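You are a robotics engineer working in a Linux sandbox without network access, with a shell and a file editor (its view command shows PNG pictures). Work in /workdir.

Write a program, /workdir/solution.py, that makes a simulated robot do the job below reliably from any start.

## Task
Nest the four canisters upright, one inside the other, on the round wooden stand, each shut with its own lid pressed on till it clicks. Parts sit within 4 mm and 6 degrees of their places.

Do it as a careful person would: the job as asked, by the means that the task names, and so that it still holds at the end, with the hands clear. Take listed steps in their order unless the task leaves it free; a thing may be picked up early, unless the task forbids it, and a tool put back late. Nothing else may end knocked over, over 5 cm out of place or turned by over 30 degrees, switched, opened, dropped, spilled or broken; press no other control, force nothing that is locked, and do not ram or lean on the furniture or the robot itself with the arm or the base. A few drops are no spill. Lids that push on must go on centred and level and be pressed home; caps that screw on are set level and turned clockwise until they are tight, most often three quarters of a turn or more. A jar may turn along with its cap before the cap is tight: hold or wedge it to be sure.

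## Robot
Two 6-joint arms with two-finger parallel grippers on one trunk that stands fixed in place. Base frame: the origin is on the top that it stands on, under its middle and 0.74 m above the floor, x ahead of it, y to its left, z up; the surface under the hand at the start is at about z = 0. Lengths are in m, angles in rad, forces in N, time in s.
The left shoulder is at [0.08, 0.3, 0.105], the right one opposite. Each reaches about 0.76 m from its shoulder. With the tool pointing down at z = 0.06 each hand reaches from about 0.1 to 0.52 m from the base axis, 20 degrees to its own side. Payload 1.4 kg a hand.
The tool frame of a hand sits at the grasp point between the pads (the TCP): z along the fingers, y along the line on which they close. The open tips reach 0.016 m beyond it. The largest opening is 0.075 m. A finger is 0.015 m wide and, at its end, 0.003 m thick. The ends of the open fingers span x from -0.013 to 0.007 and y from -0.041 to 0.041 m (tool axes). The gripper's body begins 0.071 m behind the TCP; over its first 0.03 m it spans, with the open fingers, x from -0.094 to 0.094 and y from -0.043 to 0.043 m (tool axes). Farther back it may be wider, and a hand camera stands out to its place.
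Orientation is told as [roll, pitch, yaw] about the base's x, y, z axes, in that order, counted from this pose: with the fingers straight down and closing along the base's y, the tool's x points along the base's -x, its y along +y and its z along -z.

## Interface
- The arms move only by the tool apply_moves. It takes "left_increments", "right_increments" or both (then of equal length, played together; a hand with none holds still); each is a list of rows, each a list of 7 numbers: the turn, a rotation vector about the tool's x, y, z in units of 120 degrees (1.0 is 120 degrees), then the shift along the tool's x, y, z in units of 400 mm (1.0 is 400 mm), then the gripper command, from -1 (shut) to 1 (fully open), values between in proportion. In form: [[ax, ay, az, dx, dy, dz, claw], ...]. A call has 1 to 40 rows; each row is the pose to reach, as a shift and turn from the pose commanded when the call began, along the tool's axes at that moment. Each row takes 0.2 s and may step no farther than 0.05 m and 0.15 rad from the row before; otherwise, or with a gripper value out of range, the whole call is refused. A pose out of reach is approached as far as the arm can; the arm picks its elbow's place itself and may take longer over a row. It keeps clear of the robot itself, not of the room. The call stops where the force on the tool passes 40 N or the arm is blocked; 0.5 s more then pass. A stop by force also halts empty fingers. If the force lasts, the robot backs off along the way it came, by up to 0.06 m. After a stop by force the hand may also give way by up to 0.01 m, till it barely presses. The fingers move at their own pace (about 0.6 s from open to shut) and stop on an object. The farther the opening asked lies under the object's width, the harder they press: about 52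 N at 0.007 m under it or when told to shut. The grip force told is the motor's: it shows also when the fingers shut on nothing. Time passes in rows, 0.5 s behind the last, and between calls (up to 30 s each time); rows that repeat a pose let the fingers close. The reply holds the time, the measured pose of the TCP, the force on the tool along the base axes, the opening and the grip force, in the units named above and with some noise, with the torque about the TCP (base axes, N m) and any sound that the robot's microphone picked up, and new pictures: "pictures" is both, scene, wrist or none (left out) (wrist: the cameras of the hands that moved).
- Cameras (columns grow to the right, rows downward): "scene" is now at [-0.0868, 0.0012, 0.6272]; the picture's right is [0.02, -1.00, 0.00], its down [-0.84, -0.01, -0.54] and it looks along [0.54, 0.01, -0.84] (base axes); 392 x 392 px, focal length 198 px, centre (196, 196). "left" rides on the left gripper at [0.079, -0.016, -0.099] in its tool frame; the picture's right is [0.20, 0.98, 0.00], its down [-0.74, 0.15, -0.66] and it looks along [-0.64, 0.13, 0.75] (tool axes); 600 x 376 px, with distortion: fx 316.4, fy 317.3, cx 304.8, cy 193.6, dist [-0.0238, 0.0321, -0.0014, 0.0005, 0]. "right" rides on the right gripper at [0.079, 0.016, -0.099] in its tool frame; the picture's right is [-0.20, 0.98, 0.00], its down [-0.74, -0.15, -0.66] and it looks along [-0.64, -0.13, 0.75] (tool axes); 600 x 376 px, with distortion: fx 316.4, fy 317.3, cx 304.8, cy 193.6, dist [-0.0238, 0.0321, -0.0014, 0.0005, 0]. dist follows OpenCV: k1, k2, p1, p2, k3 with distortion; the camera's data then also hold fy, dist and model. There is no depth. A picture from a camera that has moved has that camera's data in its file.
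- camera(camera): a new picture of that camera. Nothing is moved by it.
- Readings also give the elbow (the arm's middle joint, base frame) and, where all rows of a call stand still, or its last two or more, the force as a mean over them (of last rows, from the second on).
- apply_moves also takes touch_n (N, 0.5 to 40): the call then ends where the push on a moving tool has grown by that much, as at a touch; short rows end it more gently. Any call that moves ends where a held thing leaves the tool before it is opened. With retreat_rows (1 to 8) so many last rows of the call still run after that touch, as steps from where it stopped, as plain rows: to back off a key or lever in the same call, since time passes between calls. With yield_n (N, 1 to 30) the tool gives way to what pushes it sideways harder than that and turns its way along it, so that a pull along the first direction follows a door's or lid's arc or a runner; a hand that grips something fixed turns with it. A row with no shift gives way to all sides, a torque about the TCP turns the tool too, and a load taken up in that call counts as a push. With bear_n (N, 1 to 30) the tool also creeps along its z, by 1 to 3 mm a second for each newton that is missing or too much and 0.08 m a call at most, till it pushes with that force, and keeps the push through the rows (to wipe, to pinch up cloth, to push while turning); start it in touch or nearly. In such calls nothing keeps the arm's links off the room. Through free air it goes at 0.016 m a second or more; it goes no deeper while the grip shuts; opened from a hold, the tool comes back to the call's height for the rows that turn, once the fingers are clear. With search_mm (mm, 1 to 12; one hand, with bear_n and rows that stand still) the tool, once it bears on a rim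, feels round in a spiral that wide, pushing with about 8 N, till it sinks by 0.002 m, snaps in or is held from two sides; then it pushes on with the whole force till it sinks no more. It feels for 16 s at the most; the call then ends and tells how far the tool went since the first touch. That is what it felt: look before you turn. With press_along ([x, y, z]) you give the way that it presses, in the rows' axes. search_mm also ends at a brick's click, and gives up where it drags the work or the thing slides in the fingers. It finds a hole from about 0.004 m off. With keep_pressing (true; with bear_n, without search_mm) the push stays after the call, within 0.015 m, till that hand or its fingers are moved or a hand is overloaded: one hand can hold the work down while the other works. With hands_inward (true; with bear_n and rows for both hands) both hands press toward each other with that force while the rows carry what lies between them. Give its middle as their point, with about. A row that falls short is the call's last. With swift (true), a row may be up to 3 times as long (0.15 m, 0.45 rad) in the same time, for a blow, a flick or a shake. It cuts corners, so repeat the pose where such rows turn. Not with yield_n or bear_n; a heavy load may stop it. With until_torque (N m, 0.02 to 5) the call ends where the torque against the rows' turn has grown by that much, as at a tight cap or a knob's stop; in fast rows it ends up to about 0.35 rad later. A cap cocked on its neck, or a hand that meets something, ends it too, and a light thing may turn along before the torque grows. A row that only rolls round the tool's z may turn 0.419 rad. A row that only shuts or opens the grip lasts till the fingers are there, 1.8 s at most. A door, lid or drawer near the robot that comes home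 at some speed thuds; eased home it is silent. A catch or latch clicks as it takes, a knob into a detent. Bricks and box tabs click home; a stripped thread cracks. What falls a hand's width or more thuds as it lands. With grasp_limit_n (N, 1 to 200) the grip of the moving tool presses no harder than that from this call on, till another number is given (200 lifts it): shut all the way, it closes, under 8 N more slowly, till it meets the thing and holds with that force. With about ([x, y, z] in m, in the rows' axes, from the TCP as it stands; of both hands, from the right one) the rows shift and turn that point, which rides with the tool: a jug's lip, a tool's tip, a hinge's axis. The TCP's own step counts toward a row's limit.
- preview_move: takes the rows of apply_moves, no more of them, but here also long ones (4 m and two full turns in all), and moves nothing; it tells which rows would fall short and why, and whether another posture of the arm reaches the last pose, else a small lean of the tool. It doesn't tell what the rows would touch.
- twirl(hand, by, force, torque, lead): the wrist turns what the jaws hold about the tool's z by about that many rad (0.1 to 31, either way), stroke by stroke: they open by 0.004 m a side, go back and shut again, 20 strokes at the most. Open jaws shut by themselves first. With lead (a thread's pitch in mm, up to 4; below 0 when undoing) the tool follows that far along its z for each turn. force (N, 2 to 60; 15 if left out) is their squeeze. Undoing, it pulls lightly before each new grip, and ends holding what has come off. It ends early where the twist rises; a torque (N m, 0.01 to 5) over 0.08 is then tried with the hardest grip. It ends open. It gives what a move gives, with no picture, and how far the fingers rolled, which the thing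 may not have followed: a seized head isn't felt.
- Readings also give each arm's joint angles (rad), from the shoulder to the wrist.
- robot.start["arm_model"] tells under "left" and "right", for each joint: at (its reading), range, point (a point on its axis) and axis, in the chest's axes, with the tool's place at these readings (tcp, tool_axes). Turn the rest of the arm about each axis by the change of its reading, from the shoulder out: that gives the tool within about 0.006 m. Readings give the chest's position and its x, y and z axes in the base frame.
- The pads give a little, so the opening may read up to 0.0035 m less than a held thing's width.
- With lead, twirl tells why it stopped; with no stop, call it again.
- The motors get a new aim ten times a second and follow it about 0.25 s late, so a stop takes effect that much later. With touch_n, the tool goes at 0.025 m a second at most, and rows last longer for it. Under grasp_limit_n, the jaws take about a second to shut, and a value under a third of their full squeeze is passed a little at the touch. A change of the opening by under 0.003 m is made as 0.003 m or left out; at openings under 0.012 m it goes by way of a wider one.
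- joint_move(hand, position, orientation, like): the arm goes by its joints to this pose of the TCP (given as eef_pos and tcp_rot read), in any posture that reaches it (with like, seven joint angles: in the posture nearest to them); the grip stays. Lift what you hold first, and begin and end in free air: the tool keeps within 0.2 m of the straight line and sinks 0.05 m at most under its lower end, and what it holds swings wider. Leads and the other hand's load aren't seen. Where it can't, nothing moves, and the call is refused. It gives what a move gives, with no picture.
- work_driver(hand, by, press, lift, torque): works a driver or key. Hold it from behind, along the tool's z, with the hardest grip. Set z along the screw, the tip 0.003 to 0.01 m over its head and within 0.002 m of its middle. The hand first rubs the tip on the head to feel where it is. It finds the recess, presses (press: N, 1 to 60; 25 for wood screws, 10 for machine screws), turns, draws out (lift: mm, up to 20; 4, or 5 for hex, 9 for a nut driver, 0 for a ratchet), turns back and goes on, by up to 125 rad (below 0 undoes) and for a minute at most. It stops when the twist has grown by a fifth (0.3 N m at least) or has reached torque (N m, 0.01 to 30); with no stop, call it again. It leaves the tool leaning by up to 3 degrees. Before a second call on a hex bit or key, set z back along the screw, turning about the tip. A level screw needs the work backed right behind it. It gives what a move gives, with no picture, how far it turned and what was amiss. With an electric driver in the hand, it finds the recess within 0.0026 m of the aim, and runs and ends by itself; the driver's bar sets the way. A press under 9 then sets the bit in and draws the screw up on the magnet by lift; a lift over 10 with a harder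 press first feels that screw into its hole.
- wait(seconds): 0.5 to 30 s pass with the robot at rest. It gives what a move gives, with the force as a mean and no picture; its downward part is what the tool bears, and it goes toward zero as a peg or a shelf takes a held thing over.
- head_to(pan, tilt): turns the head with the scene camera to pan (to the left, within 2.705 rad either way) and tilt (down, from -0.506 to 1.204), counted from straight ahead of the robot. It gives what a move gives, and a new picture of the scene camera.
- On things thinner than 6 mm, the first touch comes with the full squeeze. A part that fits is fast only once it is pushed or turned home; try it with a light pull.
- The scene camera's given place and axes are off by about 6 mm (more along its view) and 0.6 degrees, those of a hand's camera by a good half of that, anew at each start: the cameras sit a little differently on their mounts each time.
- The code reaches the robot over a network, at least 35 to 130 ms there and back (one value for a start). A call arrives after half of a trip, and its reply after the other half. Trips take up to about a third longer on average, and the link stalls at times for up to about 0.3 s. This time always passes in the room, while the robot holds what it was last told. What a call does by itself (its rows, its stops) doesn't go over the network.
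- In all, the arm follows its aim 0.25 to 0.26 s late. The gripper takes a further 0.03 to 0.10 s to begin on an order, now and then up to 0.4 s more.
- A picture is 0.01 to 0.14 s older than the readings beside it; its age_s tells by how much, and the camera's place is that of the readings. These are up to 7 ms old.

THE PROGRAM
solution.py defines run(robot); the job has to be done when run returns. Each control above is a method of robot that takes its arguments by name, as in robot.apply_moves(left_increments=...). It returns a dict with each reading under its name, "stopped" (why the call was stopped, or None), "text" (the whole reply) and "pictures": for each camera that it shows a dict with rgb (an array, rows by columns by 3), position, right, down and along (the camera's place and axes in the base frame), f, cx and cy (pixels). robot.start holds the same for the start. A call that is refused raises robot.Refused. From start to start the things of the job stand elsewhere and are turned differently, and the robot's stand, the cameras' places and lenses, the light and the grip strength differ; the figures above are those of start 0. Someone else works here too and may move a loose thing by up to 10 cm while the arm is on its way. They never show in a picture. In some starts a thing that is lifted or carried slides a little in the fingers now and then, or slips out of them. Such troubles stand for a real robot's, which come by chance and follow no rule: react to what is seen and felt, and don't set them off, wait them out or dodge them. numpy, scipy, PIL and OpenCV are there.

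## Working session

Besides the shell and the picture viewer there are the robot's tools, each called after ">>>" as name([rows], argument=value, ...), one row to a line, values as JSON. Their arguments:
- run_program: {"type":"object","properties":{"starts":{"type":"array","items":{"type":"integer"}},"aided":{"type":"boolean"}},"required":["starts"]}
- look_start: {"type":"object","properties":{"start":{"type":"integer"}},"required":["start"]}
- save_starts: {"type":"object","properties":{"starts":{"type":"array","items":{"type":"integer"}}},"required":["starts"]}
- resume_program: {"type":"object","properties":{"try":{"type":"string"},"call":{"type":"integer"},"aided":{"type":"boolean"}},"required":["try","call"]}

Start 0 reads:
time_s: 0.0
left_eef_pos: [0.3962, 0.2957, 0.1154]
left_tcp_rot: [-0.007, 0.019, 0.0]
left_contact_force: [-0.6, -0.8, 0.1]
left_torque: [-0.01, -0.03, 0.05]
left_gripper_width: 0.0749
left_grip_force: 0.0
left_joint angles: [0.009, 0.442, 0.0, 1.326, 1.393, 1.564, 0.009]
left_elbow: [0.193, 0.299, 0.3439]
right_eef_pos: [0.3979, -0.2958, 0.1206]
right_tcp_rot: [0.007, 0.026, 0.0]
right_contact_force: [0.4, 0.0, 0.6]
right_torque: [0.0, -0.01, -0.02]
right_gripper_width: 0.0749
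right_grip_force: 0.0
right_joint angles: [0.007, 0.457, 0.0, 1.283, 1.428, 1.564, 0.007]
right_elbow: [0.1969, -0.299, 0.342]
chest position: [-0.0001, 0.0001, 0.1048]
chest axes: [[1.0, 0.0, 0.0], [0.0, 1.0, 0.0], [0.0, 0.0, 1.0]]
head pan, tilt: [0.016, 0.995]
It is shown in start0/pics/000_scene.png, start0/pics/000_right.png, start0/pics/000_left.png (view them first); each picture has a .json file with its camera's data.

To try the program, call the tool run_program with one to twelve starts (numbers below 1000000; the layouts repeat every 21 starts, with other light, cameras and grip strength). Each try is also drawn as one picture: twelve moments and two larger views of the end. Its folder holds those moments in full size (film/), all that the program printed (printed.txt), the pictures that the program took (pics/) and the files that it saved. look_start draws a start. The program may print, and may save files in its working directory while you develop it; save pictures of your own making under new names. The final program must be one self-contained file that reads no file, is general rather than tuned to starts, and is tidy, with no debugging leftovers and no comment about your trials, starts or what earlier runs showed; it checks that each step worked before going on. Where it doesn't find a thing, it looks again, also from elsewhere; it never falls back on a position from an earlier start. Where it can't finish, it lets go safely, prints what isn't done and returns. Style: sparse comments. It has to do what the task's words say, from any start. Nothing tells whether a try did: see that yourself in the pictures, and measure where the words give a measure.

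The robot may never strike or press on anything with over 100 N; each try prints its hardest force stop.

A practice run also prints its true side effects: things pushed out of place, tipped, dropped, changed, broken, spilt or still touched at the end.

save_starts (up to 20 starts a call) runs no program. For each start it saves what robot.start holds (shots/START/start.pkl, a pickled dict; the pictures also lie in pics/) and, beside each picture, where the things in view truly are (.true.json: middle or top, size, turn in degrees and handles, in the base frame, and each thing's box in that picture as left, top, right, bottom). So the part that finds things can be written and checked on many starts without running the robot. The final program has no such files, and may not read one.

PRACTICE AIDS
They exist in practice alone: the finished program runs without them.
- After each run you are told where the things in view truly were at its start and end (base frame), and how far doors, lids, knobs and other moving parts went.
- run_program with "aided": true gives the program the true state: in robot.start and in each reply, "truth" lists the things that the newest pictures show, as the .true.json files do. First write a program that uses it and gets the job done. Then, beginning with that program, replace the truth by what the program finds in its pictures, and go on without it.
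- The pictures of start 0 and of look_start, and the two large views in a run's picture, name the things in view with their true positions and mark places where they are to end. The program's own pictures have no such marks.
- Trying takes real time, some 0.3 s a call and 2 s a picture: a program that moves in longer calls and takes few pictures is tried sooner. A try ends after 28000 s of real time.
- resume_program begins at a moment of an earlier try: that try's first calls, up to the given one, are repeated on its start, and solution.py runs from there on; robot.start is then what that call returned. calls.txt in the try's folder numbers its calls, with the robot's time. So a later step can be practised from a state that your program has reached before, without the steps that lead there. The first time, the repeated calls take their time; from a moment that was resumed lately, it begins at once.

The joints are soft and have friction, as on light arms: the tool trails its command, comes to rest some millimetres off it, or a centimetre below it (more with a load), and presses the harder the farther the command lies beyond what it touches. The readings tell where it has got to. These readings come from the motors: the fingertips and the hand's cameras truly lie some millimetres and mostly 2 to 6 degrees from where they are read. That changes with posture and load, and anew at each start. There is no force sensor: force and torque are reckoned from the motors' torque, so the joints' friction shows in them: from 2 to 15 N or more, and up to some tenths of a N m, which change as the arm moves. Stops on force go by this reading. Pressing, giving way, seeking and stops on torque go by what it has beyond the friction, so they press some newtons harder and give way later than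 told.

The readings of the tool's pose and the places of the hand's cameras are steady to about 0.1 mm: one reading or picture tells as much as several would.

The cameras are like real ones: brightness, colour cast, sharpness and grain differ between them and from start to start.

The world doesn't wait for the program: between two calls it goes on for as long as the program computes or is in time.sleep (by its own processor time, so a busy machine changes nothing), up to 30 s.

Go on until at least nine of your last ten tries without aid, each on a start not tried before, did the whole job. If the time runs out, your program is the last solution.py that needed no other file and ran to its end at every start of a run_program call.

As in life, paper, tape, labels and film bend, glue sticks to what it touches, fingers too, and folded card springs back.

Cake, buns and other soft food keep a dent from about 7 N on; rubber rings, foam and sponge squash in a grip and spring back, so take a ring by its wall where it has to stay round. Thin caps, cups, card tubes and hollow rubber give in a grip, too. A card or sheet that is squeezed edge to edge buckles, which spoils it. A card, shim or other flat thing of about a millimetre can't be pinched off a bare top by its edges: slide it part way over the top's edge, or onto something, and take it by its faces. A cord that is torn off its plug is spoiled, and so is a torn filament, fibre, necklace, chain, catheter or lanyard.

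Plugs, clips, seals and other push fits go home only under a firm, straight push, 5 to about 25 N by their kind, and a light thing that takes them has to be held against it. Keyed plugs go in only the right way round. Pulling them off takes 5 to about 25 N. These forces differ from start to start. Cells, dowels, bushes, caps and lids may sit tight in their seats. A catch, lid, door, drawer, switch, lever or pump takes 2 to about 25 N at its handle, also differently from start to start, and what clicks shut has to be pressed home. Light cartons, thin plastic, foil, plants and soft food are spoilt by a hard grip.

```bash
cd /workdir; ls -laR . | head -50; for f in start0/pics/*.json; do echo $f; cat $f; echo; done; nproc; free -g; python3 -V; pip list 2>/dev/null | head -50
```

```text
.:
total 16
drwxr-xr-x  4 agent agent 4096 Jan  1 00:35 .
drwxr-xr-x 22 root  root  4096 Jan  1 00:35 ..
drwxr-xr-x  2 agent agent 4096 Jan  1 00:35 pics
drwxr-xr-x  3 agent agent 4096 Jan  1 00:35 start0

./pics:
total 8
drwxr-xr-x 2 agent agent 4096 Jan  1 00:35 .
drwxr-xr-x 4 agent agent 4096 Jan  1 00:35 ..

./start0:
total 12
drwxr-xr-x 3 agent agent 4096 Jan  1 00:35 .
drwxr-xr-x 4 agent agent 4096 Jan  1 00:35 ..
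drwxr-xr-x 2 agent agent 4096 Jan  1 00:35 pics

./start0/pics:
total 728
drwxr-xr-x 2 agent agent   4096 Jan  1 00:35 .
drwxr-xr-x 3 agent agent   4096 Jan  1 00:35 ..
-rw-r--r-- 1 agent agent    277 Jan  1  1970 000_left.json
-rw-r--r-- 1 agent agent 247290 Jan  1  1970 000_left.png
-rw-r--r-- 1 agent agent    279 Jan  1  1970 000_right.json
-rw-r--r-- 1 agent agent 249971 Jan  1  1970 000_right.png
-rw-r--r-- 1 agent agent    199 Jan  1  1970 000_scene.json
-rw-r--r-- 1 agent agent 219797 Jan  1  1970 000_scene.png
start0/pics/000_left.json
{"position": [0.3189, 0.2798, 0.2155], "right": [-0.2011, 0.9796, -0.0032], "down": [0.7515, 0.1564, 0.641], "along": [0.6283, 0.1266, -0.7676], "f": 316.4, "cx": 304.8, "cy": 193.6, "fy": 317.3, "dist": [-0.0238, 0.0321, -0.0014, 0.0005, 0], "model": "radial", "age_s": 0.031}
start0/pics/000_right.json
{"position": [0.3206, -0.2799, 0.2211], "right": [0.2045, 0.9789, 0.0009], "down": [0.7556, -0.1585, 0.6357], "along": [0.6224, -0.1293, -0.7719], "f": 316.4, "cx": 304.8, "cy": 193.6, "fy": 317.3, "dist": [-0.0238, 0.0321, -0.0014, 0.0005, 0], "model": "radial", "age_s": 0.026}
start0/pics/000_scene.json
{"position": [-0.0868, 0.0012, 0.6272], "right": [0.0156, -0.9999, 0.0], "down": [-0.8388, -0.0131, -0.5443], "along": [0.5442, 0.0085, -0.8389], "f": 198.1, "cx": 196.0, "cy": 196.0, "age_s": 0.049}
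2
               total        used        free      shared  buff/cache   available
Mem:               3           0           3           0           0           3
Swap:              0           0           0
Python 3.13.15
```

View /workdir/start0/pics/000_scene.png

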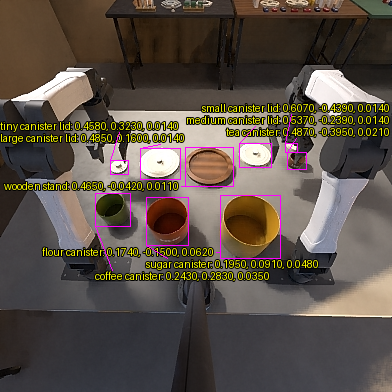

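View /workdir/start0/pics/000_left.png

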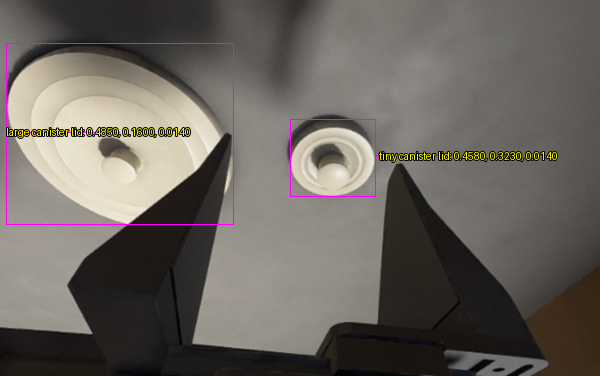

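View /workdir/start0/pics/000_right.png

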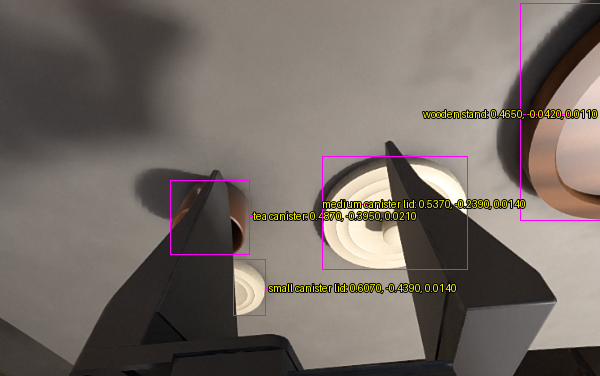

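>>> save_starts(starts=[0,1,2,3,4,5,6,7,8,9,10,11,12,13,14,15,16,17,18,19])

```text
shots/0: start.pkl, pics/000_scene.true.json, pics/000_right.true.json, pics/000_left.true.json
shots/1: start.pkl, pics/000_scene.true.json, pics/000_right.true.json, pics/000_left.true.json
shots/2: start.pkl, pics/000_scene.true.json, pics/000_right.true.json, pics/000_left.true.json
shots/3: start.pkl, pics/000_scene.true.json, pics/000_right.true.json, pics/000_left.true.json
shots/4: start.pkl, pics/000_scene.true.json, pics/000_right.true.json, pics/000_left.true.json
shots/5: start.pkl, pics/000_scene.true.json, pics/000_right.true.json, pics/000_left.true.json
shots/6: start.pkl, pics/000_scene.true.json, pics/000_right.true.json, pics/000_left.true.json
shots/7: start.pkl, pics/000_scene.true.json, pics/000_right.true.json, pics/000_left.true.json
shots/8: start.pkl, pics/000_scene.true.json, pics/000_right.true.json, pics/000_left.true.json
shots/9: start.pkl, pics/000_scene.true.json, pics/000_right.true.json, pics/000_left.true.json
shots/10: start.pkl, pics/000_scene.true.json, pics/000_right.true.json, pics/000_left.true.json
shots/11: start.pkl, pics/000_scene.true.json, pics/000_right.true.json, pics/000_left.true.json
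shots/12: start.pkl, pics/000_scene.true.json, pics/000_right.true.json, pics/000_left.true.json
shots/13: start.pkl, pics/000_scene.true.json, pics/000_right.true.json, pics/000_left.true.json
shots/14: start.pkl, pics/000_scene.true.json, pics/000_right.true.json, pics/000_left.true.json
shots/15: start.pkl, pics/000_scene.true.json, pics/000_right.true.json, pics/000_left.true.json
shots/16: start.pkl, pics/000_scene.true.json, pics/000_right.true.json, pics/000_left.true.json
shots/17: start.pkl, pics/000_scene.true.json, pics/000_right.true.json, pics/000_left.true.json
shots/18: start.pkl, pics/000_scene.true.json, pics/000_right.true.json, pics/000_left.true.json
shots/19: start.pkl, pics/000_scene.true.json, pics/000_right.true.json, pics/000_left.true.json
```

>>> look_start(start=1)

```text
time_s: 0.0
left_eef_pos: [0.1887, 0.628, 0.1127]
left_tcp_rot: [0.007, 0.002, 0.005]
left_contact_force: [-1.0, 0.5, -0.4]
left_torque: [0.03, 0.01, -0.03]
left_gripper_width: 0.075
left_grip_force: 0.0
left_joint angles: [-1.084, 0.377, 0.0, 1.422, 1.335, 1.576, -1.08]
left_elbow: [0.1149, 0.404, 0.35]
right_eef_pos: [0.397, -0.2959, 0.1208]
right_tcp_rot: [0.007, 0.028, -0.002]
right_contact_force: [-0.3, -0.2, 0.4]
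right_torque: [0.01, 0.0, 0.01]
right_gripper_width: 0.075
right_grip_force: 0.0
right_joint angles: [0.007, 0.456, 0.0, 1.285, 1.429, 1.564, 0.009]
right_elbow: [0.196, -0.2991, 0.3421]
chest position: [0.0002, 0.0001, 0.1051]
chest axes: [[1.0, 0.0, 0.0], [0.0, 1.0, 0.0], [0.0, 0.0, 1.0]]
head pan, tilt: [0.387, 0.902]
pictures: runs/002_start1/pics/000_scene.png, runs/002_start1/pics/000_right.png, runs/002_start1/pics/000_left.png
```

```bash
cd /workdir; cat shots/0/pics/000_scene.true.json; echo; python3 -c "
import pickle
s=pickle.load(open('shots/0/start.pkl','rb'))
for k,v in s.items():
    if k=='pictures':
        for c,p in v.items(): print(c,{a:(b.shape if a=='rgb' else b) for a,b in p.items()})
    else: print(k,v)
"; python3 -c "
import numpy,scipy,cv2,PIL;print(numpy.__version__,scipy.__version__,cv2.__version__,PIL.__version__)
import matplotlib"; which gcc g++ cc; python3 -c "import torch"; python3 -c "import sklearn"
```

```text
{"time_s": 0.0, "things": [{"name": "wooden stand", "centre": [0.465, -0.042, 0.011], "size": [0.196, 0.196, 0.022], "yaw": 91.0, "tilt": 0, "foot_top_z": [0.0, 0.022], "box": [185, 147, 233, 186]}, {"name": "flour canister", "centre": [0.174, -0.15, 0.062], "size": [0.156, 0.156, 0.123], "yaw": -10.0, "tilt": 0, "foot_top_z": [0.0, 0.123], "box": [220, 195, 280, 258]}, {"name": "sugar canister", "centre": [0.195, 0.091, 0.048], "size": [0.124, 0.124, 0.096], "yaw": -82.0, "tilt": 0, "foot_top_z": [0.0, 0.096], "box": [146, 197, 188, 245]}, {"name": "coffee canister", "centre": [0.243, 0.283, 0.035], "size": [0.092, 0.092, 0.069], "yaw": 107.0, "tilt": 0, "foot_top_z": [0.0, 0.069], "box": [95, 193, 130, 226]}, {"name": "tea canister", "centre": [0.487, -0.395, 0.021], "size": [0.06, 0.06, 0.042], "yaw": -108.0, "tilt": 0, "foot_top_z":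 [0.0, 0.042], "box": [287, 152, 306, 169]}, {"name": "large canister lid", "centre": [0.485, 0.16, 0.014], "size": [0.164, 0.164, 0.028], "yaw": 0.0, "tilt": 0, "foot_top_z": [0.0, 0.028], "box": [140, 148, 180, 179]}, {"name": "medium canister lid", "centre": [0.537, -0.239, 0.014], "size": [0.132, 0.132, 0.028], "yaw": -77.0, "tilt": 0, "foot_top_z": [0.0, 0.028], "box": [239, 143, 271, 167]}, {"name": "small canister lid", "centre": [0.607, -0.439, 0.014], "size": [0.1, 0.1, 0.028], "yaw": 12.0, "tilt": 0, "foot_top_z": [0.0, 0.028], "box": [285, 143, 297, 152]}, {"name": "tiny canister lid", "centre": [0.458, 0.323, 0.014], "size": [0.068, 0.068, 0.028], "yaw": 73.0, "tilt": 0, "foot_top_z": [0.0, 0.028], "box": [110, 160, 128, 174]}]}
stopped None
text time_s: 0.0
left_eef_pos: [0.3962, 0.2957, 0.1154]
left_tcp_rot: [-0.007, 0.019, 0.0]
left_contact_force: [-0.6, -0.8, 0.1]
left_torque: [-0.01, -0.03, 0.05]
left_gripper_width: 0.0749
left_grip_force: 0.0
left_joint angles: [0.009, 0.442, 0.0, 1.326, 1.393, 1.564, 0.009]
left_elbow: [0.193, 0.299, 0.3439]
right_eef_pos: [0.3979, -0.2958, 0.1206]
right_tcp_rot: [0.007, 0.026, 0.0]
right_contact_force: [0.4, 0.0, 0.6]
right_torque: [0.0, -0.01, -0.02]
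right_gripper_width: 0.0749
right_grip_force: 0.0
right_joint angles: [0.007, 0.457, 0.0, 1.283, 1.428, 1.564, 0.007]
right_elbow: [0.1969, -0.299, 0.342]
chest position: [-0.0001, 0.0001, 0.1048]
chest axes: [[1.0, 0.0, 0.0], [0.0, 1.0, 0.0], [0.0, 0.0, 1.0]]
head pan, tilt: [0.016, 0.995]
time_s 0.0
left_eef_pos [0.3962, 0.2957, 0.1154]
left_tcp_rot [-0.007, 0.019, 0.0]
left_contact_force [-0.6, -0.8, 0.1]
left_torque [-0.01, -0.03, 0.05]
left_gripper_width 0.0749
left_grip_force 0.0
left_joint angles [0.009, 0.442, 0.0, 1.326, 1.393, 1.564, 0.009]
left_elbow [0.193, 0.299, 0.3439]
right_eef_pos [0.3979, -0.2958, 0.1206]
right_tcp_rot [0.007, 0.026, 0.0]
right_contact_force [0.4, 0.0, 0.6]
right_torque [0.0, -0.01, -0.02]
right_gripper_width 0.0749
right_grip_force 0.0
right_joint angles [0.007, 0.457, 0.0, 1.283, 1.428, 1.564, 0.007]
right_elbow [0.1969, -0.299, 0.342]
chest position [-0.0001, 0.0001, 0.1048]
chest axes [[1.0, 0.0, 0.0], [0.0, 1.0, 0.0], [0.0, 0.0, 1.0]]
head pan, tilt [0.016, 0.995]
scene {'position': array([-0.0868,  0.0012,  0.6272]), 'right': array([ 0.0156, -0.9999,  0.    ]), 'down': array([-0.8388, -0.0131, -0.5443]), 'along': array([ 0.5442,  0.0085, -0.8389]), 'f': 198.1, 'cx': 196.0, 'cy': 196.0, 'age_s': 0.049, 'rgb': (392, 392, 3)}
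right {'position': array([ 0.3206, -0.2799,  0.2211]), 'right': array([2.045e-01, 9.789e-01, 9.000e-04]), 'down': array([ 0.7556, -0.1585,  0.6357]), 'along': array([ 0.6224, -0.1293, -0.7719]), 'f': 316.4, 'cx': 304.8, 'cy': 193.6, 'fy': 317.3, 'dist': array([-0.0238,  0.0321, -0.0014,  0.0005,  0.    ]), 'model': 'radial', 'age_s': 0.026, 'rgb': (376, 600, 3)}
left {'position': array([0.3189, 0.2798, 0.2155]), 'right': array([-0.2011,  0.9796, -0.0032]), 'down': array([0.7515, 0.1564, 0.641 ]), 'along': array([ 0.6283,  0.1266, -0.7676]), 'f': 316.4, 'cx': 304.8, 'cy': 193.6, 'fy': 317.3, 'dist': array([-0.0238,  0.0321, -0.0014,  0.0005,  0.    ]), 'model': 'radial', 'age_s': 0.031, 'rgb': (376, 600, 3)}
arm_model {'left': {'at': [0.00873, 0.44122, 0.0, 1.32697, 1.39207, 1.56434, 0.00838], 'range': [[-2.58309, 3.01942], [-1.53589, 2.05949], [0.0, 0.0], [0.03491, 3.05433], [-1.53589, 1.53589], [0.03491, 3.10669], [-2.05949, 2.05949]], 'point': [[0.06, 0.3, -0.0409], [0.08, 0.2998, 0.0], [0.08, 0.2998, 0.0], [0.1927, 0.2988, 0.2388], [0.4447, 0.2966, 0.2496], [0.4828, 0.2963, 0.1748], [0.4427, 0.2964, 0.1403]], 'axis': [[0.0, 0.0, -1.0], [0.0087, 1.0, 0.0], [0.0, 0.0, 0.0], [0.0087, 1.0, 0.0], [0.0087, 1.0, 0.0], [0.9998, -0.0087, -0.0186], [0.0187, 0.0063, 0.9998]], 'slides': [False, False, False, False, False, False, False], 'tcp': [0.3962, 0.2956, 0.0101], 'tool_axes': [[-0.9998, 0.0004, 0.0187], [0.0003, 1.0, -0.0063], [-0.0187, -0.0063, -0.9998]]}, 'right': {'at': [0.0075, 0.45763, 0.0, 1.28212, 1.42768, 1.56364, 0.0075], 'range': [[-2.58309, 3.01942], [-1.53589, 2.05949], [0.0, 0.0], [0.03491, 3.05433], [-1.53589, 1.53589], [0.03491, 3.10669], [-2.05949, 2.05949]], 'point': [[0.06, -0.3, -0.0409], [0.08, -0.2998, 0.0], [0.08, -0.2998, 0.0], [0.1966, -0.2989, 0.2369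], [0.4482, -0.297, 0.2548], [0.4858, -0.2968, 0.1798], [0.4454, -0.2968, 0.1456]], 'axis': [[0.0, 0.0, 1.0], [-0.0076, 1.0, 0.0], [0.0, 0.0, 0.0], [-0.0076, 1.0, 0.0], [-0.0076, 1.0, 0.0], [-0.9996, -0.0076, 0.0258], [-0.0259, 0.007, -0.9996]], 'slides': [False, False, False, False, False, False, False], 'tcp': [0.398, -0.2959, 0.0158], 'tool_axes': [[-0.9997, -0.0001, 0.0259], [0.0001, 1.0, 0.007], [-0.0259, 0.007, -0.9996]]}}
2.3.5 1.16.1 4.12.0 12.3.0Traceback (most recent call last):
  File "<string>", line 3, in <module>
    import matplotlib
ModuleNotFoundError: No module named 'matplotlib'
which: no gcc in (/usr/local/sbin:/usr/local/bin:/usr/sbin:/usr/bin:/sbin:/bin)
which: no g++ in (/usr/local/sbin:/usr/local/bin:/usr/sbin:/usr/bin:/sbin:/bin)
which: no cc in (/usr/local/sbin:/usr/local/bin:/usr/sbin:/usr/bin:/sbin:/bin)
Traceback (most recent call last):
  File "<string>", line 1, in <module>
    import torch
ModuleNotFoundError: No module named 'torch'
Traceback (most recent call last):
  File "<string>", line 1, in <module>
    import sklearn
ModuleNotFoundError: No module named 'sklearn'
```

>>> save_starts(starts=[20,21,22,23,24,25,26,27,28,29,30,31,32,33,34,35,36,37,38,39])

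```text
shots/20: start.pkl, pics/000_scene.true.json, pics/000_right.true.json, pics/000_left.true.json
shots/21: start.pkl, pics/000_scene.true.json, pics/000_right.true.json, pics/000_left.true.json
shots/22: start.pkl, pics/000_scene.true.json, pics/000_right.true.json, pics/000_left.true.json
shots/23: start.pkl, pics/000_scene.true.json, pics/000_right.true.json, pics/000_left.true.json
shots/24: start.pkl, pics/000_scene.true.json, pics/000_right.true.json, pics/000_left.true.json
shots/25: start.pkl, pics/000_scene.true.json, pics/000_right.true.json, pics/000_left.true.json
start 26: the simulator could not run this start; take another
shots/27: start.pkl, pics/000_scene.true.json, pics/000_right.true.json, pics/000_left.true.json
shots/28: start.pkl, pics/000_scene.true.json, pics/000_right.true.json, pics/000_left.true.json
shots/29: start.pkl, pics/000_scene.true.json, pics/000_right.true.json, pics/000_left.true.json
shots/30: start.pkl, pics/000_scene.true.json, pics/000_right.true.json, pics/000_left.true.json
shots/31: start.pkl, pics/000_scene.true.json, pics/000_right.true.json, pics/000_left.true.json
shots/32: start.pkl, pics/000_scene.true.json, pics/000_right.true.json, pics/000_left.true.json
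shots/33: start.pkl, pics/000_scene.true.json, pics/000_right.true.json, pics/000_left.true.json
shots/34: start.pkl, pics/000_scene.true.json, pics/000_right.true.json, pics/000_left.true.json
shots/35: start.pkl, pics/000_scene.true.json, pics/000_right.true.json, pics/000_left.true.json
shots/36: start.pkl, pics/000_scene.true.json, pics/000_right.true.json, pics/000_left.true.json
shots/37: start.pkl, pics/000_scene.true.json, pics/000_right.true.json, pics/000_left.true.json
shots/38: start.pkl, pics/000_scene.true.json, pics/000_right.true.json, pics/000_left.true.json
shots/39: start.pkl, pics/000_scene.true.json, pics/000_right.true.json, pics/000_left.true.json
```

```bash
cd /workdir; mkdir -p dev; cat > dev/list.py <<'E'
import json,glob,pickle,os,numpy as np
from PIL import Image, ImageDraw
ims=[]
for s in range(40):
    if not os.path.exists(f'shots/{s}/start.pkl'): continue
    st=pickle.load(open(f'shots/{s}/start.pkl','rb'))
    th={}
    for c in ['scene','left','right']:
        for t in json.load(open(f'shots/{s}/pics/000_{c}.true.json'))['things']: th[t['name']]=t
    print(s,'L',st['left_eef_pos'],'R',st['right_eef_pos'],st['head pan, tilt'],st['pictures']['scene']['position'],st['pictures']['scene']['f'], st['chest position'])
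    for n,t in th.items(): print('    ',n,t['centre'],t['size'],t['tilt'])
    im=Image.fromarray(st['pictures']['scene']['rgb']); ImageDraw.Draw(im).text((3,3),str(s),fill=(255,255,0)); ims.append(im)
for k in range(0,len(ims),12):
    M=Image.new('RGB',(392*4,392*3))
    for i,im in enumerate(ims[k:k+12]): M.paste(im,(392*(i%4),392*(i//4)))
    M.save(f'dev/m{k//12}.png')
E
python3 dev/list.py > dev/list.txt; head -230 dev/list.txt
```

```text
0 L [0.3962, 0.2957, 0.1154] R [0.3979, -0.2958, 0.1206] [0.016, 0.995] [-0.0868  0.0012  0.6272] 198.1 [-0.0001, 0.0001, 0.1048]
     wooden stand [0.465, -0.042, 0.011] [0.196, 0.196, 0.022] 0
     flour canister [0.174, -0.15, 0.062] [0.156, 0.156, 0.123] 0
     sugar canister [0.195, 0.091, 0.048] [0.124, 0.124, 0.096] 0
     coffee canister [0.243, 0.283, 0.035] [0.092, 0.092, 0.069] 0
     tea canister [0.487, -0.395, 0.021] [0.06, 0.06, 0.042] 0
     large canister lid [0.485, 0.16, 0.014] [0.164, 0.164, 0.028] 0
     medium canister lid [0.537, -0.239, 0.014] [0.132, 0.132, 0.028] 0
     small canister lid [0.607, -0.439, 0.014] [0.1, 0.1, 0.028] 0
     tiny canister lid [0.458, 0.323, 0.014] [0.068, 0.068, 0.028] 0
1 L [0.1887, 0.628, 0.1127] R [0.397, -0.2959, 0.1208] [0.387, 0.902] [-0.0868  0.0299  0.6342] 179.0 [0.0002, 0.0001, 0.1051]
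     wooden stand [0.375, 0.25, 0.011] [0.196, 0.196, 0.022] 0
     flour canister [0.631, 0.381, 0.062] [0.156, 0.156, 0.123] 0
     sugar canister [0.55, -0.002, 0.048] [0.124, 0.124, 0.096] 0
     coffee canister [0.436, -0.195, 0.035] [0.092, 0.092, 0.069] 0
     tea canister [0.496, 0.644, 0.021] [0.06, 0.06, 0.042] 0
     large canister lid [0.332, 0.012, 0.014] [0.164, 0.164, 0.028] 0
     medium canister lid [0.402, 0.466, 0.014] [0.132, 0.132, 0.028] 0
     small canister lid [0.131, 0.531, 0.014] [0.1, 0.1, 0.028] 0
     tiny canister lid [0.259, -0.206, 0.014] [0.068, 0.068, 0.028] 0
2 L [0.3977, 0.296, 0.1159] R [0.1858, -0.5265, 0.123] [-0.265, 0.976] [-0.0882 -0.0195  0.6287] 200.2 [0.0, -0.0, 0.1051]
     wooden stand [0.425, -0.15, 0.011] [0.196, 0.196, 0.022] 0
     flour canister [0.305, -0.407, 0.062] [0.156, 0.156, 0.123] 0
     sugar canister [0.21, -0.068, 0.048] [0.124, 0.124, 0.096] 0
     coffee canister [0.296, 0.178, 0.035] [0.092, 0.092, 0.069] 0
     tea canister [0.37, -0.591, 0.021] [0.06, 0.06, 0.042] 0
     large canister lid [0.608, 0.06, 0.014] [0.164, 0.164, 0.028] 0
     medium canister lid [0.563, -0.347, 0.014] [0.132, 0.132, 0.028] 0
     small canister lid [0.483, -0.485, 0.014] [0.1, 0.1, 0.028] 0
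     tiny canister lid [0.507, 0.284, 0.014] [0.068, 0.068, 0.028] 0
3 L [0.1872, 0.6261, 0.1184] R [0.3973, -0.2963, 0.1208] [0.288, 0.827] [-0.0802  0.0237  0.6403] 159.9 [0.0001, -0.0, 0.1051]
     wooden stand [0.38, 0.248, 0.011] [0.196, 0.196, 0.022] 0
     flour canister [0.474, 0.466, 0.062] [0.156, 0.156, 0.123] 0
     sugar canister [0.618, 0.17, 0.048] [0.124, 0.124, 0.096] 0
     coffee canister [0.44, 0.011, 0.035] [0.092, 0.092, 0.069] 0
     tea canister [0.369, 0.613, 0.021] [0.06, 0.06, 0.042] 0
     large canister lid [0.26, 0.028, 0.014] [0.164, 0.164, 0.028] 0
     medium canister lid [0.286, 0.435, 0.014] [0.132, 0.132, 0.028] 0
     small canister lid [0.214, 0.598, 0.014] [0.1, 0.1, 0.028] 0
     tiny canister lid [0.414, -0.218, 0.014] [0.068, 0.068, 0.028] 0
4 L [0.3971, 0.2954, 0.122] R [0.3973, -0.2963, 0.124] [-0.239, 1.031] [-0.0913 -0.0168  0.6246] 181.9 [-0.0001, -0.0, 0.105]
     wooden stand [0.404, -0.162, 0.011] [0.196, 0.196, 0.022] 0
     flour canister [0.333, -0.405, 0.062] [0.156, 0.156, 0.123] 0
     sugar canister [0.165, -0.104, 0.048] [0.124, 0.124, 0.096] 0
     coffee canister [0.087, 0.084, 0.035] [0.092, 0.092, 0.069] 0
     tea canister [0.666, -0.404, 0.021] [0.06, 0.06, 0.042] 0
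     large canister lid [0.309, 0.038, 0.014] [0.164, 0.164, 0.028] 0
     medium canister lid [0.597, -0.053, 0.014] [0.132, 0.132, 0.028] 0
     small canister lid [0.696, -0.263, 0.014] [0.1, 0.1, 0.028] 0
     tiny canister lid [0.285, 0.221, 0.014] [0.068, 0.068, 0.028] 0
5 L [0.3951, 0.296, 0.1185] R [0.1773, -0.5344, 0.1203] [-0.284, 1.094] [-0.0965 -0.0187  0.6203] 186.6 [-0.0, 0.0001, 0.105]
     wooden stand [0.459, -0.156, 0.011] [0.196, 0.196, 0.022] 0
     flour canister [0.314, -0.404, 0.062] [0.156, 0.156, 0.123] 0
     sugar canister [0.166, -0.075, 0.048] [0.124, 0.124, 0.096] 0
     coffee canister [0.389, 0.183, 0.035] [0.092, 0.092, 0.069] 0
     tea canister [0.396, -0.593, 0.021] [0.06, 0.06, 0.042] 0
     large canister lid [0.678, 0.001, 0.014] [0.164, 0.164, 0.028] 0
     medium canister lid [0.505, -0.335, 0.014] [0.132, 0.132, 0.028] 0
     small canister lid [0.559, -0.484, 0.014] [0.1, 0.1, 0.028] 0
     tiny canister lid [0.523, 0.171, 0.014] [0.068, 0.068, 0.028] 0
6 L [0.3978, 0.2958, 0.1237] R [0.1882, -0.6282, 0.1189] [-0.372, 1.059] [-0.096  -0.025   0.6227] 149.5 [-0.0001, 0.0001, 0.1051]
     wooden stand [0.375, -0.2, 0.011] [0.196, 0.196, 0.022] 0
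     flour canister [0.279, -0.415, 0.062] [0.156, 0.156, 0.123] 0
     sugar canister [0.162, -0.113, 0.048] [0.124, 0.124, 0.096] 0
     coffee canister [0.288, 0.109, 0.035] [0.092, 0.092, 0.069] 0
     tea canister [0.305, -0.642, 0.021] [0.06, 0.06, 0.042] 0
     large canister lid [0.458, 0.003, 0.014] [0.164, 0.164, 0.028] 0
     medium canister lid [0.458, -0.393, 0.014] [0.132, 0.132, 0.028] 0
     small canister lid [0.517, -0.552, 0.014] [0.1, 0.1, 0.028] 0
     tiny canister lid [0.463, 0.183, 0.014] [0.068, 0.068, 0.028] 0
7 L [0.397, 0.2956, 0.1153] R [0.1887, -0.6286, 0.1182] [-0.291, 0.915] [-0.0851 -0.0224  0.6332] 171.8 [-0.0, 0.0001, 0.105]
     wooden stand [0.425, -0.25, 0.011] [0.196, 0.196, 0.022] 0
     flour canister [0.218, -0.404, 0.062] [0.156, 0.156, 0.123] 0
     sugar canister [0.242, -0.145, 0.048] [0.124, 0.124, 0.096] 0
     coffee canister [0.364, 0.207, 0.035] [0.092, 0.092, 0.069] 0
     tea canister [0.305, -0.649, 0.021] [0.06, 0.06, 0.042] 0
     large canister lid [0.449, -0.003, 0.014] [0.164, 0.164, 0.028] 0
     medium canister lid [0.541, -0.441, 0.014] [0.132, 0.132, 0.028] 0
     small canister lid [0.582, -0.613, 0.014] [0.1, 0.1, 0.028] 0
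     tiny canister lid [0.545, 0.163, 0.014] [0.068, 0.068, 0.028] 0
8 L [0.1894, 0.6272, 0.1128] R [0.3975, -0.2961, 0.1205] [0.264, 0.883] [-0.0825  0.0209  0.6358] 166.4 [0.0, -0.0, 0.1051]
     wooden stand [0.372, 0.251, 0.011] [0.196, 0.196, 0.022] 0
     flour canister [0.477, 0.477, 0.062] [0.156, 0.156, 0.123] 0
     sugar canister [0.575, 0.194, 0.048] [0.124, 0.124, 0.096] 0
     coffee canister [0.542, -0.091, 0.035] [0.092, 0.092, 0.069] 0
     tea canister [0.434, 0.633, 0.021] [0.06, 0.06, 0.042] 0
     large canister lid [0.247, 0.03, 0.014] [0.164, 0.164, 0.028] 0
     medium canister lid [0.295, 0.435, 0.014] [0.132, 0.132, 0.028] 0
     small canister lid [0.296, 0.606, 0.014] [0.1, 0.1, 0.028] 0
     tiny canister lid [0.183, -0.145, 0.014] [0.068, 0.068, 0.028] 0
9 L [0.3966, 0.2957, 0.109] R [0.1879, -0.6284, 0.1215] [-0.377, 0.894] [-0.0859 -0.0294  0.6347] 187.2 [-0.0, -0.0001, 0.105]
     wooden stand [0.331, -0.2, 0.011] [0.196, 0.196, 0.022] 0
     flour canister [0.572, -0.116, 0.062] [0.156, 0.156, 0.123] 0
     sugar canister [0.48, -0.382, 0.048] [0.124, 0.124, 0.096] 0
     coffee canister [0.375, -0.605, 0.035] [0.092, 0.092, 0.069] 0
     tea canister [0.566, 0.056, 0.021] [0.06, 0.06, 0.042] 0
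     large canister lid [0.281, -0.424, 0.014] [0.164, 0.164, 0.028] 0
     medium canister lid [0.328, 0.008, 0.014] [0.132, 0.132, 0.028] 0
     small canister lid [0.514, 0.183, 0.014] [0.1, 0.1, 0.028] 0
     tiny canister lid [0.232, -0.601, 0.014] [0.068, 0.068, 0.028] 0
10 L [0.3946, 0.296, 0.1162] R [0.1884, -0.6287, 0.1185] [-0.361, 0.857] [-0.0836 -0.0289  0.6379] 180.2 [-0.0, -0.0001, 0.1052]
     wooden stand [0.425, -0.25, 0.011] [0.196, 0.196, 0.022] 0
     flour canister [0.203, -0.42, 0.062] [0.156, 0.156, 0.123] 0
     sugar canister [0.242, -0.125, 0.048] [0.124, 0.124, 0.096] 0
     coffee canister [0.341, 0.131, 0.035] [0.092, 0.092, 0.069] 0
     tea canister [0.29, -0.576, 0.021] [0.06, 0.06, 0.042] 0
     large canister lid [0.559, -0.025, 0.014] [0.164, 0.164, 0.028] 0
     medium canister lid [0.551, -0.439, 0.014] [0.132, 0.132, 0.028] 0
     small canister lid [0.656, -0.59, 0.014] [0.1, 0.1, 0.028] 0
     tiny canister lid [0.49, 0.209, 0.014] [0.068, 0.068, 0.028] 0
11 L [0.396, 0.2959, 0.115] R [0.1884, -0.6275, 0.1192] [-0.302, 1.002] [-0.0905 -0.0216  0.6267] 177.0 [-0.0, 0.0, 0.1048]
     wooden stand [0.424, -0.213, 0.011] [0.196, 0.196, 0.022] 0
     flour canister [0.312, -0.459, 0.062] [0.156, 0.156, 0.123] 0
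     sugar canister [0.212, -0.166, 0.048] [0.124, 0.124, 0.096] 0
     coffee canister [0.152, 0.002, 0.035] [0.092, 0.092, 0.069] 0
     tea canister [0.741, -0.571, 0.021] [0.06, 0.06, 0.042] 0
     large canister lid [0.354, 0.055, 0.014] [0.164, 0.164, 0.028] 0
     medium canister lid [0.541, -0.408, 0.014] [0.132, 0.132, 0.028] 0
     small canister lid [0.745, -0.333, 0.014] [0.1, 0.1, 0.028] 0
     tiny canister lid [0.088, 0.117, 0.014] [0.068, 0.068, 0.028] 0
12 L [0.3972, 0.2958, 0.115] R [0.3973, -0.296, 0.1203] [-0.461, 1.012] [-0.0956 -0.032   0.6259] 182.0 [0.0, 0.0002, 0.105]
     wooden stand [0.281, -0.272, 0.011] [0.196, 0.196, 0.022] 0
     flour canister [0.567, -0.092, 0.062] [0.156, 0.156, 0.123] 0
     sugar canister [0.582, -0.431, 0.048] [0.124, 0.124, 0.096] 0
     coffee canister [0.481, -0.617, 0.035] [0.092, 0.092, 0.069] 0
     tea canister [0.448, 0.109, 0.021] [0.06, 0.06, 0.042] 0
     large canister lid [0.223, -0.534, 0.014] [0.164, 0.164, 0.028] 0
     medium canister lid [0.155, -0.055, 0.014] [0.132, 0.132, 0.028] 0
     small canister lid [0.185, 0.135, 0.014] [0.1, 0.1, 0.028] 0
     tiny canister lid [0.173, -0.746, 0.014] [0.068, 0.068, 0.028] 0
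13 L [0.1593, 0.541, 0.1237] R [0.3975, -0.2963, 0.1208] [0.382, 0.97] [-0.0905  0.0279  0.6291] 159.8 [0.0001, 0.0001, 0.1049]
     wooden stand [0.494, 0.272, 0.011] [0.196, 0.196, 0.022] 0
     flour canister [0.281, 0.293, 0.062] [0.156, 0.156, 0.123] 0
     sugar canister [0.3, 0.474, 0.048] [0.124, 0.124, 0.096] 0
     coffee canister [0.358, 0.69, 0.035] [0.092, 0.092, 0.069] 0
     tea canister [0.293, -0.049, 0.021] [0.06, 0.06, 0.042] 0
     large canister lid [0.512, 0.496, 0.014] [0.164, 0.164, 0.028] 0
     medium canister lid [0.47, 0.061, 0.014] [0.132, 0.132, 0.028] 0
     small canister lid [0.163, 0.113, 0.014] [0.1, 0.1, 0.028] 0
     tiny canister lid [0.499, 0.749, 0.014] [0.068, 0.068, 0.028] 0
14 L [0.3943, 0.2957, 0.1171] R [0.3974, -0.2961, 0.1205] [-0.255, 0.895] [-0.0831 -0.02    0.6348] 146.7 [0.0001, 0.0001, 0.1049]
     wooden stand [0.407, -0.159, 0.011] [0.196, 0.196, 0.022] 0
     flour canister [0.418, -0.505, 0.062] [0.156, 0.156, 0.123] 0
     sugar canister [0.243, -0.307, 0.048] [0.124, 0.124, 0.096] 0
     coffee canister [0.168, -0.107, 0.035] [0.092, 0.092, 0.069] 0
     tea canister [0.591, -0.56, 0.021] [0.06, 0.06, 0.042] 0
     large canister lid [0.341, 0.085, 0.014] [0.164, 0.164, 0.028] 0
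     medium canister lid [0.612, -0.241, 0.014] [0.132, 0.132, 0.028] 0
     small canister lid [0.825, -0.394, 0.014] [0.1, 0.1, 0.028] 0
     tiny canister lid [0.195, 0.181, 0.014] [0.068, 0.068, 0.028] 0
15 L [0.3961, 0.2966, 0.1158] R [0.3967, -0.2959, 0.1206] [-0.325, 1.004] [-0.0912 -0.0232  0.6266] 182.3 [-0.0, -0.0001, 0.1049]
     wooden stand [0.325, -0.2, 0.011] [0.196, 0.196, 0.022] 0
     flour canister [0.543, 0.043, 0.062] [0.156, 0.156, 0.123] 0
     sugar canister [0.515, -0.189, 0.048] [0.124, 0.124, 0.096] 0
     coffee canister [0.178, -0.622, 0.035] [0.092, 0.092, 0.069] 0
     tea canister [0.406, 0.267, 0.021] [0.06, 0.06, 0.042] 0
     large canister lid [0.222, -0.445, 0.014] [0.164, 0.164, 0.028] 0
     medium canister lid [0.171, 0.032, 0.014] [0.132, 0.132, 0.028] 0
     small canister lid [0.189, 0.206, 0.014] [0.1, 0.1, 0.028] 0
     tiny canister lid [0.407, -0.445, 0.014] [0.068, 0.068, 0.028] 0
16 L [0.1872, 0.6268, 0.1152] R [0.3975, -0.2954, 0.1208] [0.456, 0.881] [-0.088   0.0353  0.6359] 163.2 [0.0001, 0.0, 0.1051]
     wooden stand [0.375, 0.25, 0.011] [0.196, 0.196, 0.022] 0
     flour canister [0.503, 0.477, 0.062] [0.156, 0.156, 0.123] 0
     sugar canister [0.668, 0.168, 0.048] [0.124, 0.124, 0.096] 0
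     coffee canister [0.448, 0.032, 0.035] [0.092, 0.092, 0.069] 0
     tea canister [0.538, 0.632, 0.021] [0.06, 0.06, 0.042] 0
     large canister lid [0.263, 0.045, 0.014] [0.164, 0.164, 0.028] 0
     medium canister lid [0.319, 0.47, 0.014] [0.132, 0.132, 0.028] 0
     small canister lid [0.216, 0.697, 0.014] [0.1, 0.1, 0.028] 0
     tiny canister lid [0.212, -0.148, 0.014] [0.068, 0.068, 0.028] 0
17 L [0.3965, 0.2956, 0.115] R [0.1881, -0.6289, 0.1185] [-0.257, 0.902] [-0.0836 -0.0201  0.6343] 166.1 [-0.0001, 0.0001, 0.1048]
     wooden stand [0.375, -0.25, 0.011] [0.196, 0.196, 0.022] 0
     flour canister [0.518, 0.015, 0.062] [0.156, 0.156, 0.123] 0
     sugar canister [0.587, -0.308, 0.048] [0.124, 0.124, 0.096] 0
     coffee canister [0.438, -0.473, 0.035] [0.092, 0.092, 0.069] 0
     tea canister [0.429, 0.157, 0.021] [0.06, 0.06, 0.042] 0
     large canister lid [0.299, -0.451, 0.014] [0.164, 0.164, 0.028] 0
     medium canister lid [0.158, -0.158, 0.014] [0.132, 0.132, 0.028] 0
     small canister lid [0.154, 0.06, 0.014] [0.1, 0.1, 0.028] 0
     tiny canister lid [0.416, -0.647, 0.014] [0.068, 0.068, 0.028] 0
18 L [0.3957, 0.2962, 0.1151] R [0.3972, -0.2966, 0.1205] [-0.546, 0.855] [-0.0901 -0.0424  0.6381] 189.2 [-0.0001, -0.0001, 0.1049]
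     wooden stand [0.4, -0.353, 0.011] [0.196, 0.196, 0.022] 0
     flour canister [0.522, -0.143, 0.062] [0.156, 0.156, 0.123] 0
     sugar canister [0.647, -0.445, 0.048] [0.124, 0.124, 0.096] 0
     coffee canister [0.465, -0.558, 0.035] [0.092, 0.092, 0.069] 0
     tea canister [0.461, 0.02, 0.021] [0.06, 0.06, 0.042] 0
     large canister lid [0.264, -0.568, 0.014] [0.164, 0.164, 0.028] 0
     medium canister lid [0.257, -0.158, 0.014] [0.132, 0.132, 0.028] 0
     small canister lid [0.321, 0.005, 0.014] [0.1, 0.1, 0.028] 0
     tiny canister lid [0.235, -0.722, 0.014] [0.068, 0.068, 0.028] 0
19 L [0.3964, 0.2955, 0.1132] R [0.1876, -0.628, 0.1186] [-0.318, 1.031] [-0.0929 -0.0221  0.6245] 148.1 [0.0001, 0.0, 0.105]
     wooden stand [0.325, -0.2, 0.011] [0.196, 0.196, 0.022] 0
     flour canister [0.624, -0.075, 0.062] [0.156, 0.156, 0.123] 0
     sugar canister [0.54, -0.267, 0.048] [0.124, 0.124, 0.096] 0
     coffee canister [0.417, -0.475, 0.035] [0.092, 0.092, 0.069] 0
     tea canister [0.361, 0.243, 0.021] [0.06, 0.06, 0.042] 0
     large canister lid [0.237, -0.417, 0.014] [0.164, 0.164, 0.028] 0
     medium canister lid [0.19, -0.001, 0.014] [0.132, 0.132, 0.028] 0
     small canister lid [0.201, 0.165, 0.014] [0.1, 0.1, 0.028] 0
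     tiny canister lid [0.2, -0.639, 0.014] [0.068, 0.068, 0.028] 0
20 L [0.3963, 0.2957, 0.1155] R [0.3969, -0.296, 0.1214] [0.389, 0.942] [-0.0892  0.029   0.6311] 149.5 [0.0002, 0.0001, 0.105]
     wooden stand [0.371, 0.264, 0.011] [0.196, 0.196, 0.022] 0
     flour canister [0.465, 0.515, 0.062] [0.156, 0.156, 0.123] 0
     sugar canister [0.63, 0.122, 0.048] [0.124, 0.124, 0.096] 0
     coffee canister [0.471, -0.173, 0.035] [0.092, 0.092, 0.069] 0
     tea canister [0.381, 0.66, 0.021] [0.06, 0.06, 0.042] 0
     large canister lid [0.385, 0.042, 0.014] [0.164, 0.164, 0.028] 0
     medium canister lid [0.205, 0.507, 0.014] [0.132, 0.132, 0.028] 0
     small canister lid [0.205, 0.674, 0.014] [0.1, 0.1, 0.028] 0
     tiny canister lid [0.166, -0.105, 0.014] [0.068, 0.068, 0.028] 0
21 L [0.3965, 0.2956, 0.1151] R [0.3979, -0.2959, 0.1207] [-0.002, 0.972] [-8.540e-02 -2.000e-04  6.289e-01] 156.0 [0.0001, -0.0, 0.1052]
     wooden stand [0.465, -0.042, 0.011] [0.196, 0.196, 0.022] 0
     flour canister [0.174, -0.15, 0.062] [0.156, 0.156, 0.123] 0
     sugar canister [0.195, 0.091, 0.048] [0.124, 0.124, 0.096] 0
     coffee canister [0.243, 0.283, 0.035] [0.092, 0.092, 0.069] 0
     tea canister [0.487, -0.395, 0.021] [0.06, 0.06, 0.042] 0
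     large canister lid [0.485, 0.16, 0.014] [0.164, 0.164, 0.028] 0
     medium canister lid [0.537, -0.239, 0.014] [0.132, 0.132, 0.028] 0
     small canister lid [0.607, -0.439, 0.014] [0.1, 0.1, 0.028] 0
     tiny canister lid [0.458, 0.323, 0.014] [0.068, 0.068, 0.028] 0
22 L [0.1885, 0.6278, 0.1129] R [0.397, -0.2959, 0.1209] [0.415, 1.014] [-0.0942  0.029   0.6258] 155.4 [-0.0001, 0.0001, 0.1049]
     wooden stand [0.375, 0.25, 0.011] [0.196, 0.196, 0.022] 0
     flour canister [0.631, 0.381, 0.062] [0.156, 0.156, 0.123] 0
     sugar canister [0.55, -0.002, 0.048] [0.124, 0.124, 0.096] 0
     coffee canister [0.436, -0.195, 0.035] [0.092, 0.092, 0.069] 0
     tea canister [0.496, 0.644, 0.021] [0.06, 0.06, 0.042] 0
     large canister lid [0.332, 0.012, 0.014] [0.164, 0.164, 0.028] 0
     medium canister lid [0.402, 0.466, 0.014] [0.132, 0.132, 0.028] 0
     small canister lid [0.131, 0.531, 0.014] [0.1, 0.1, 0.028] 0
     tiny canister lid [0.259, -0.206, 0.014] [0.068, 0.068, 0.028] 0
```

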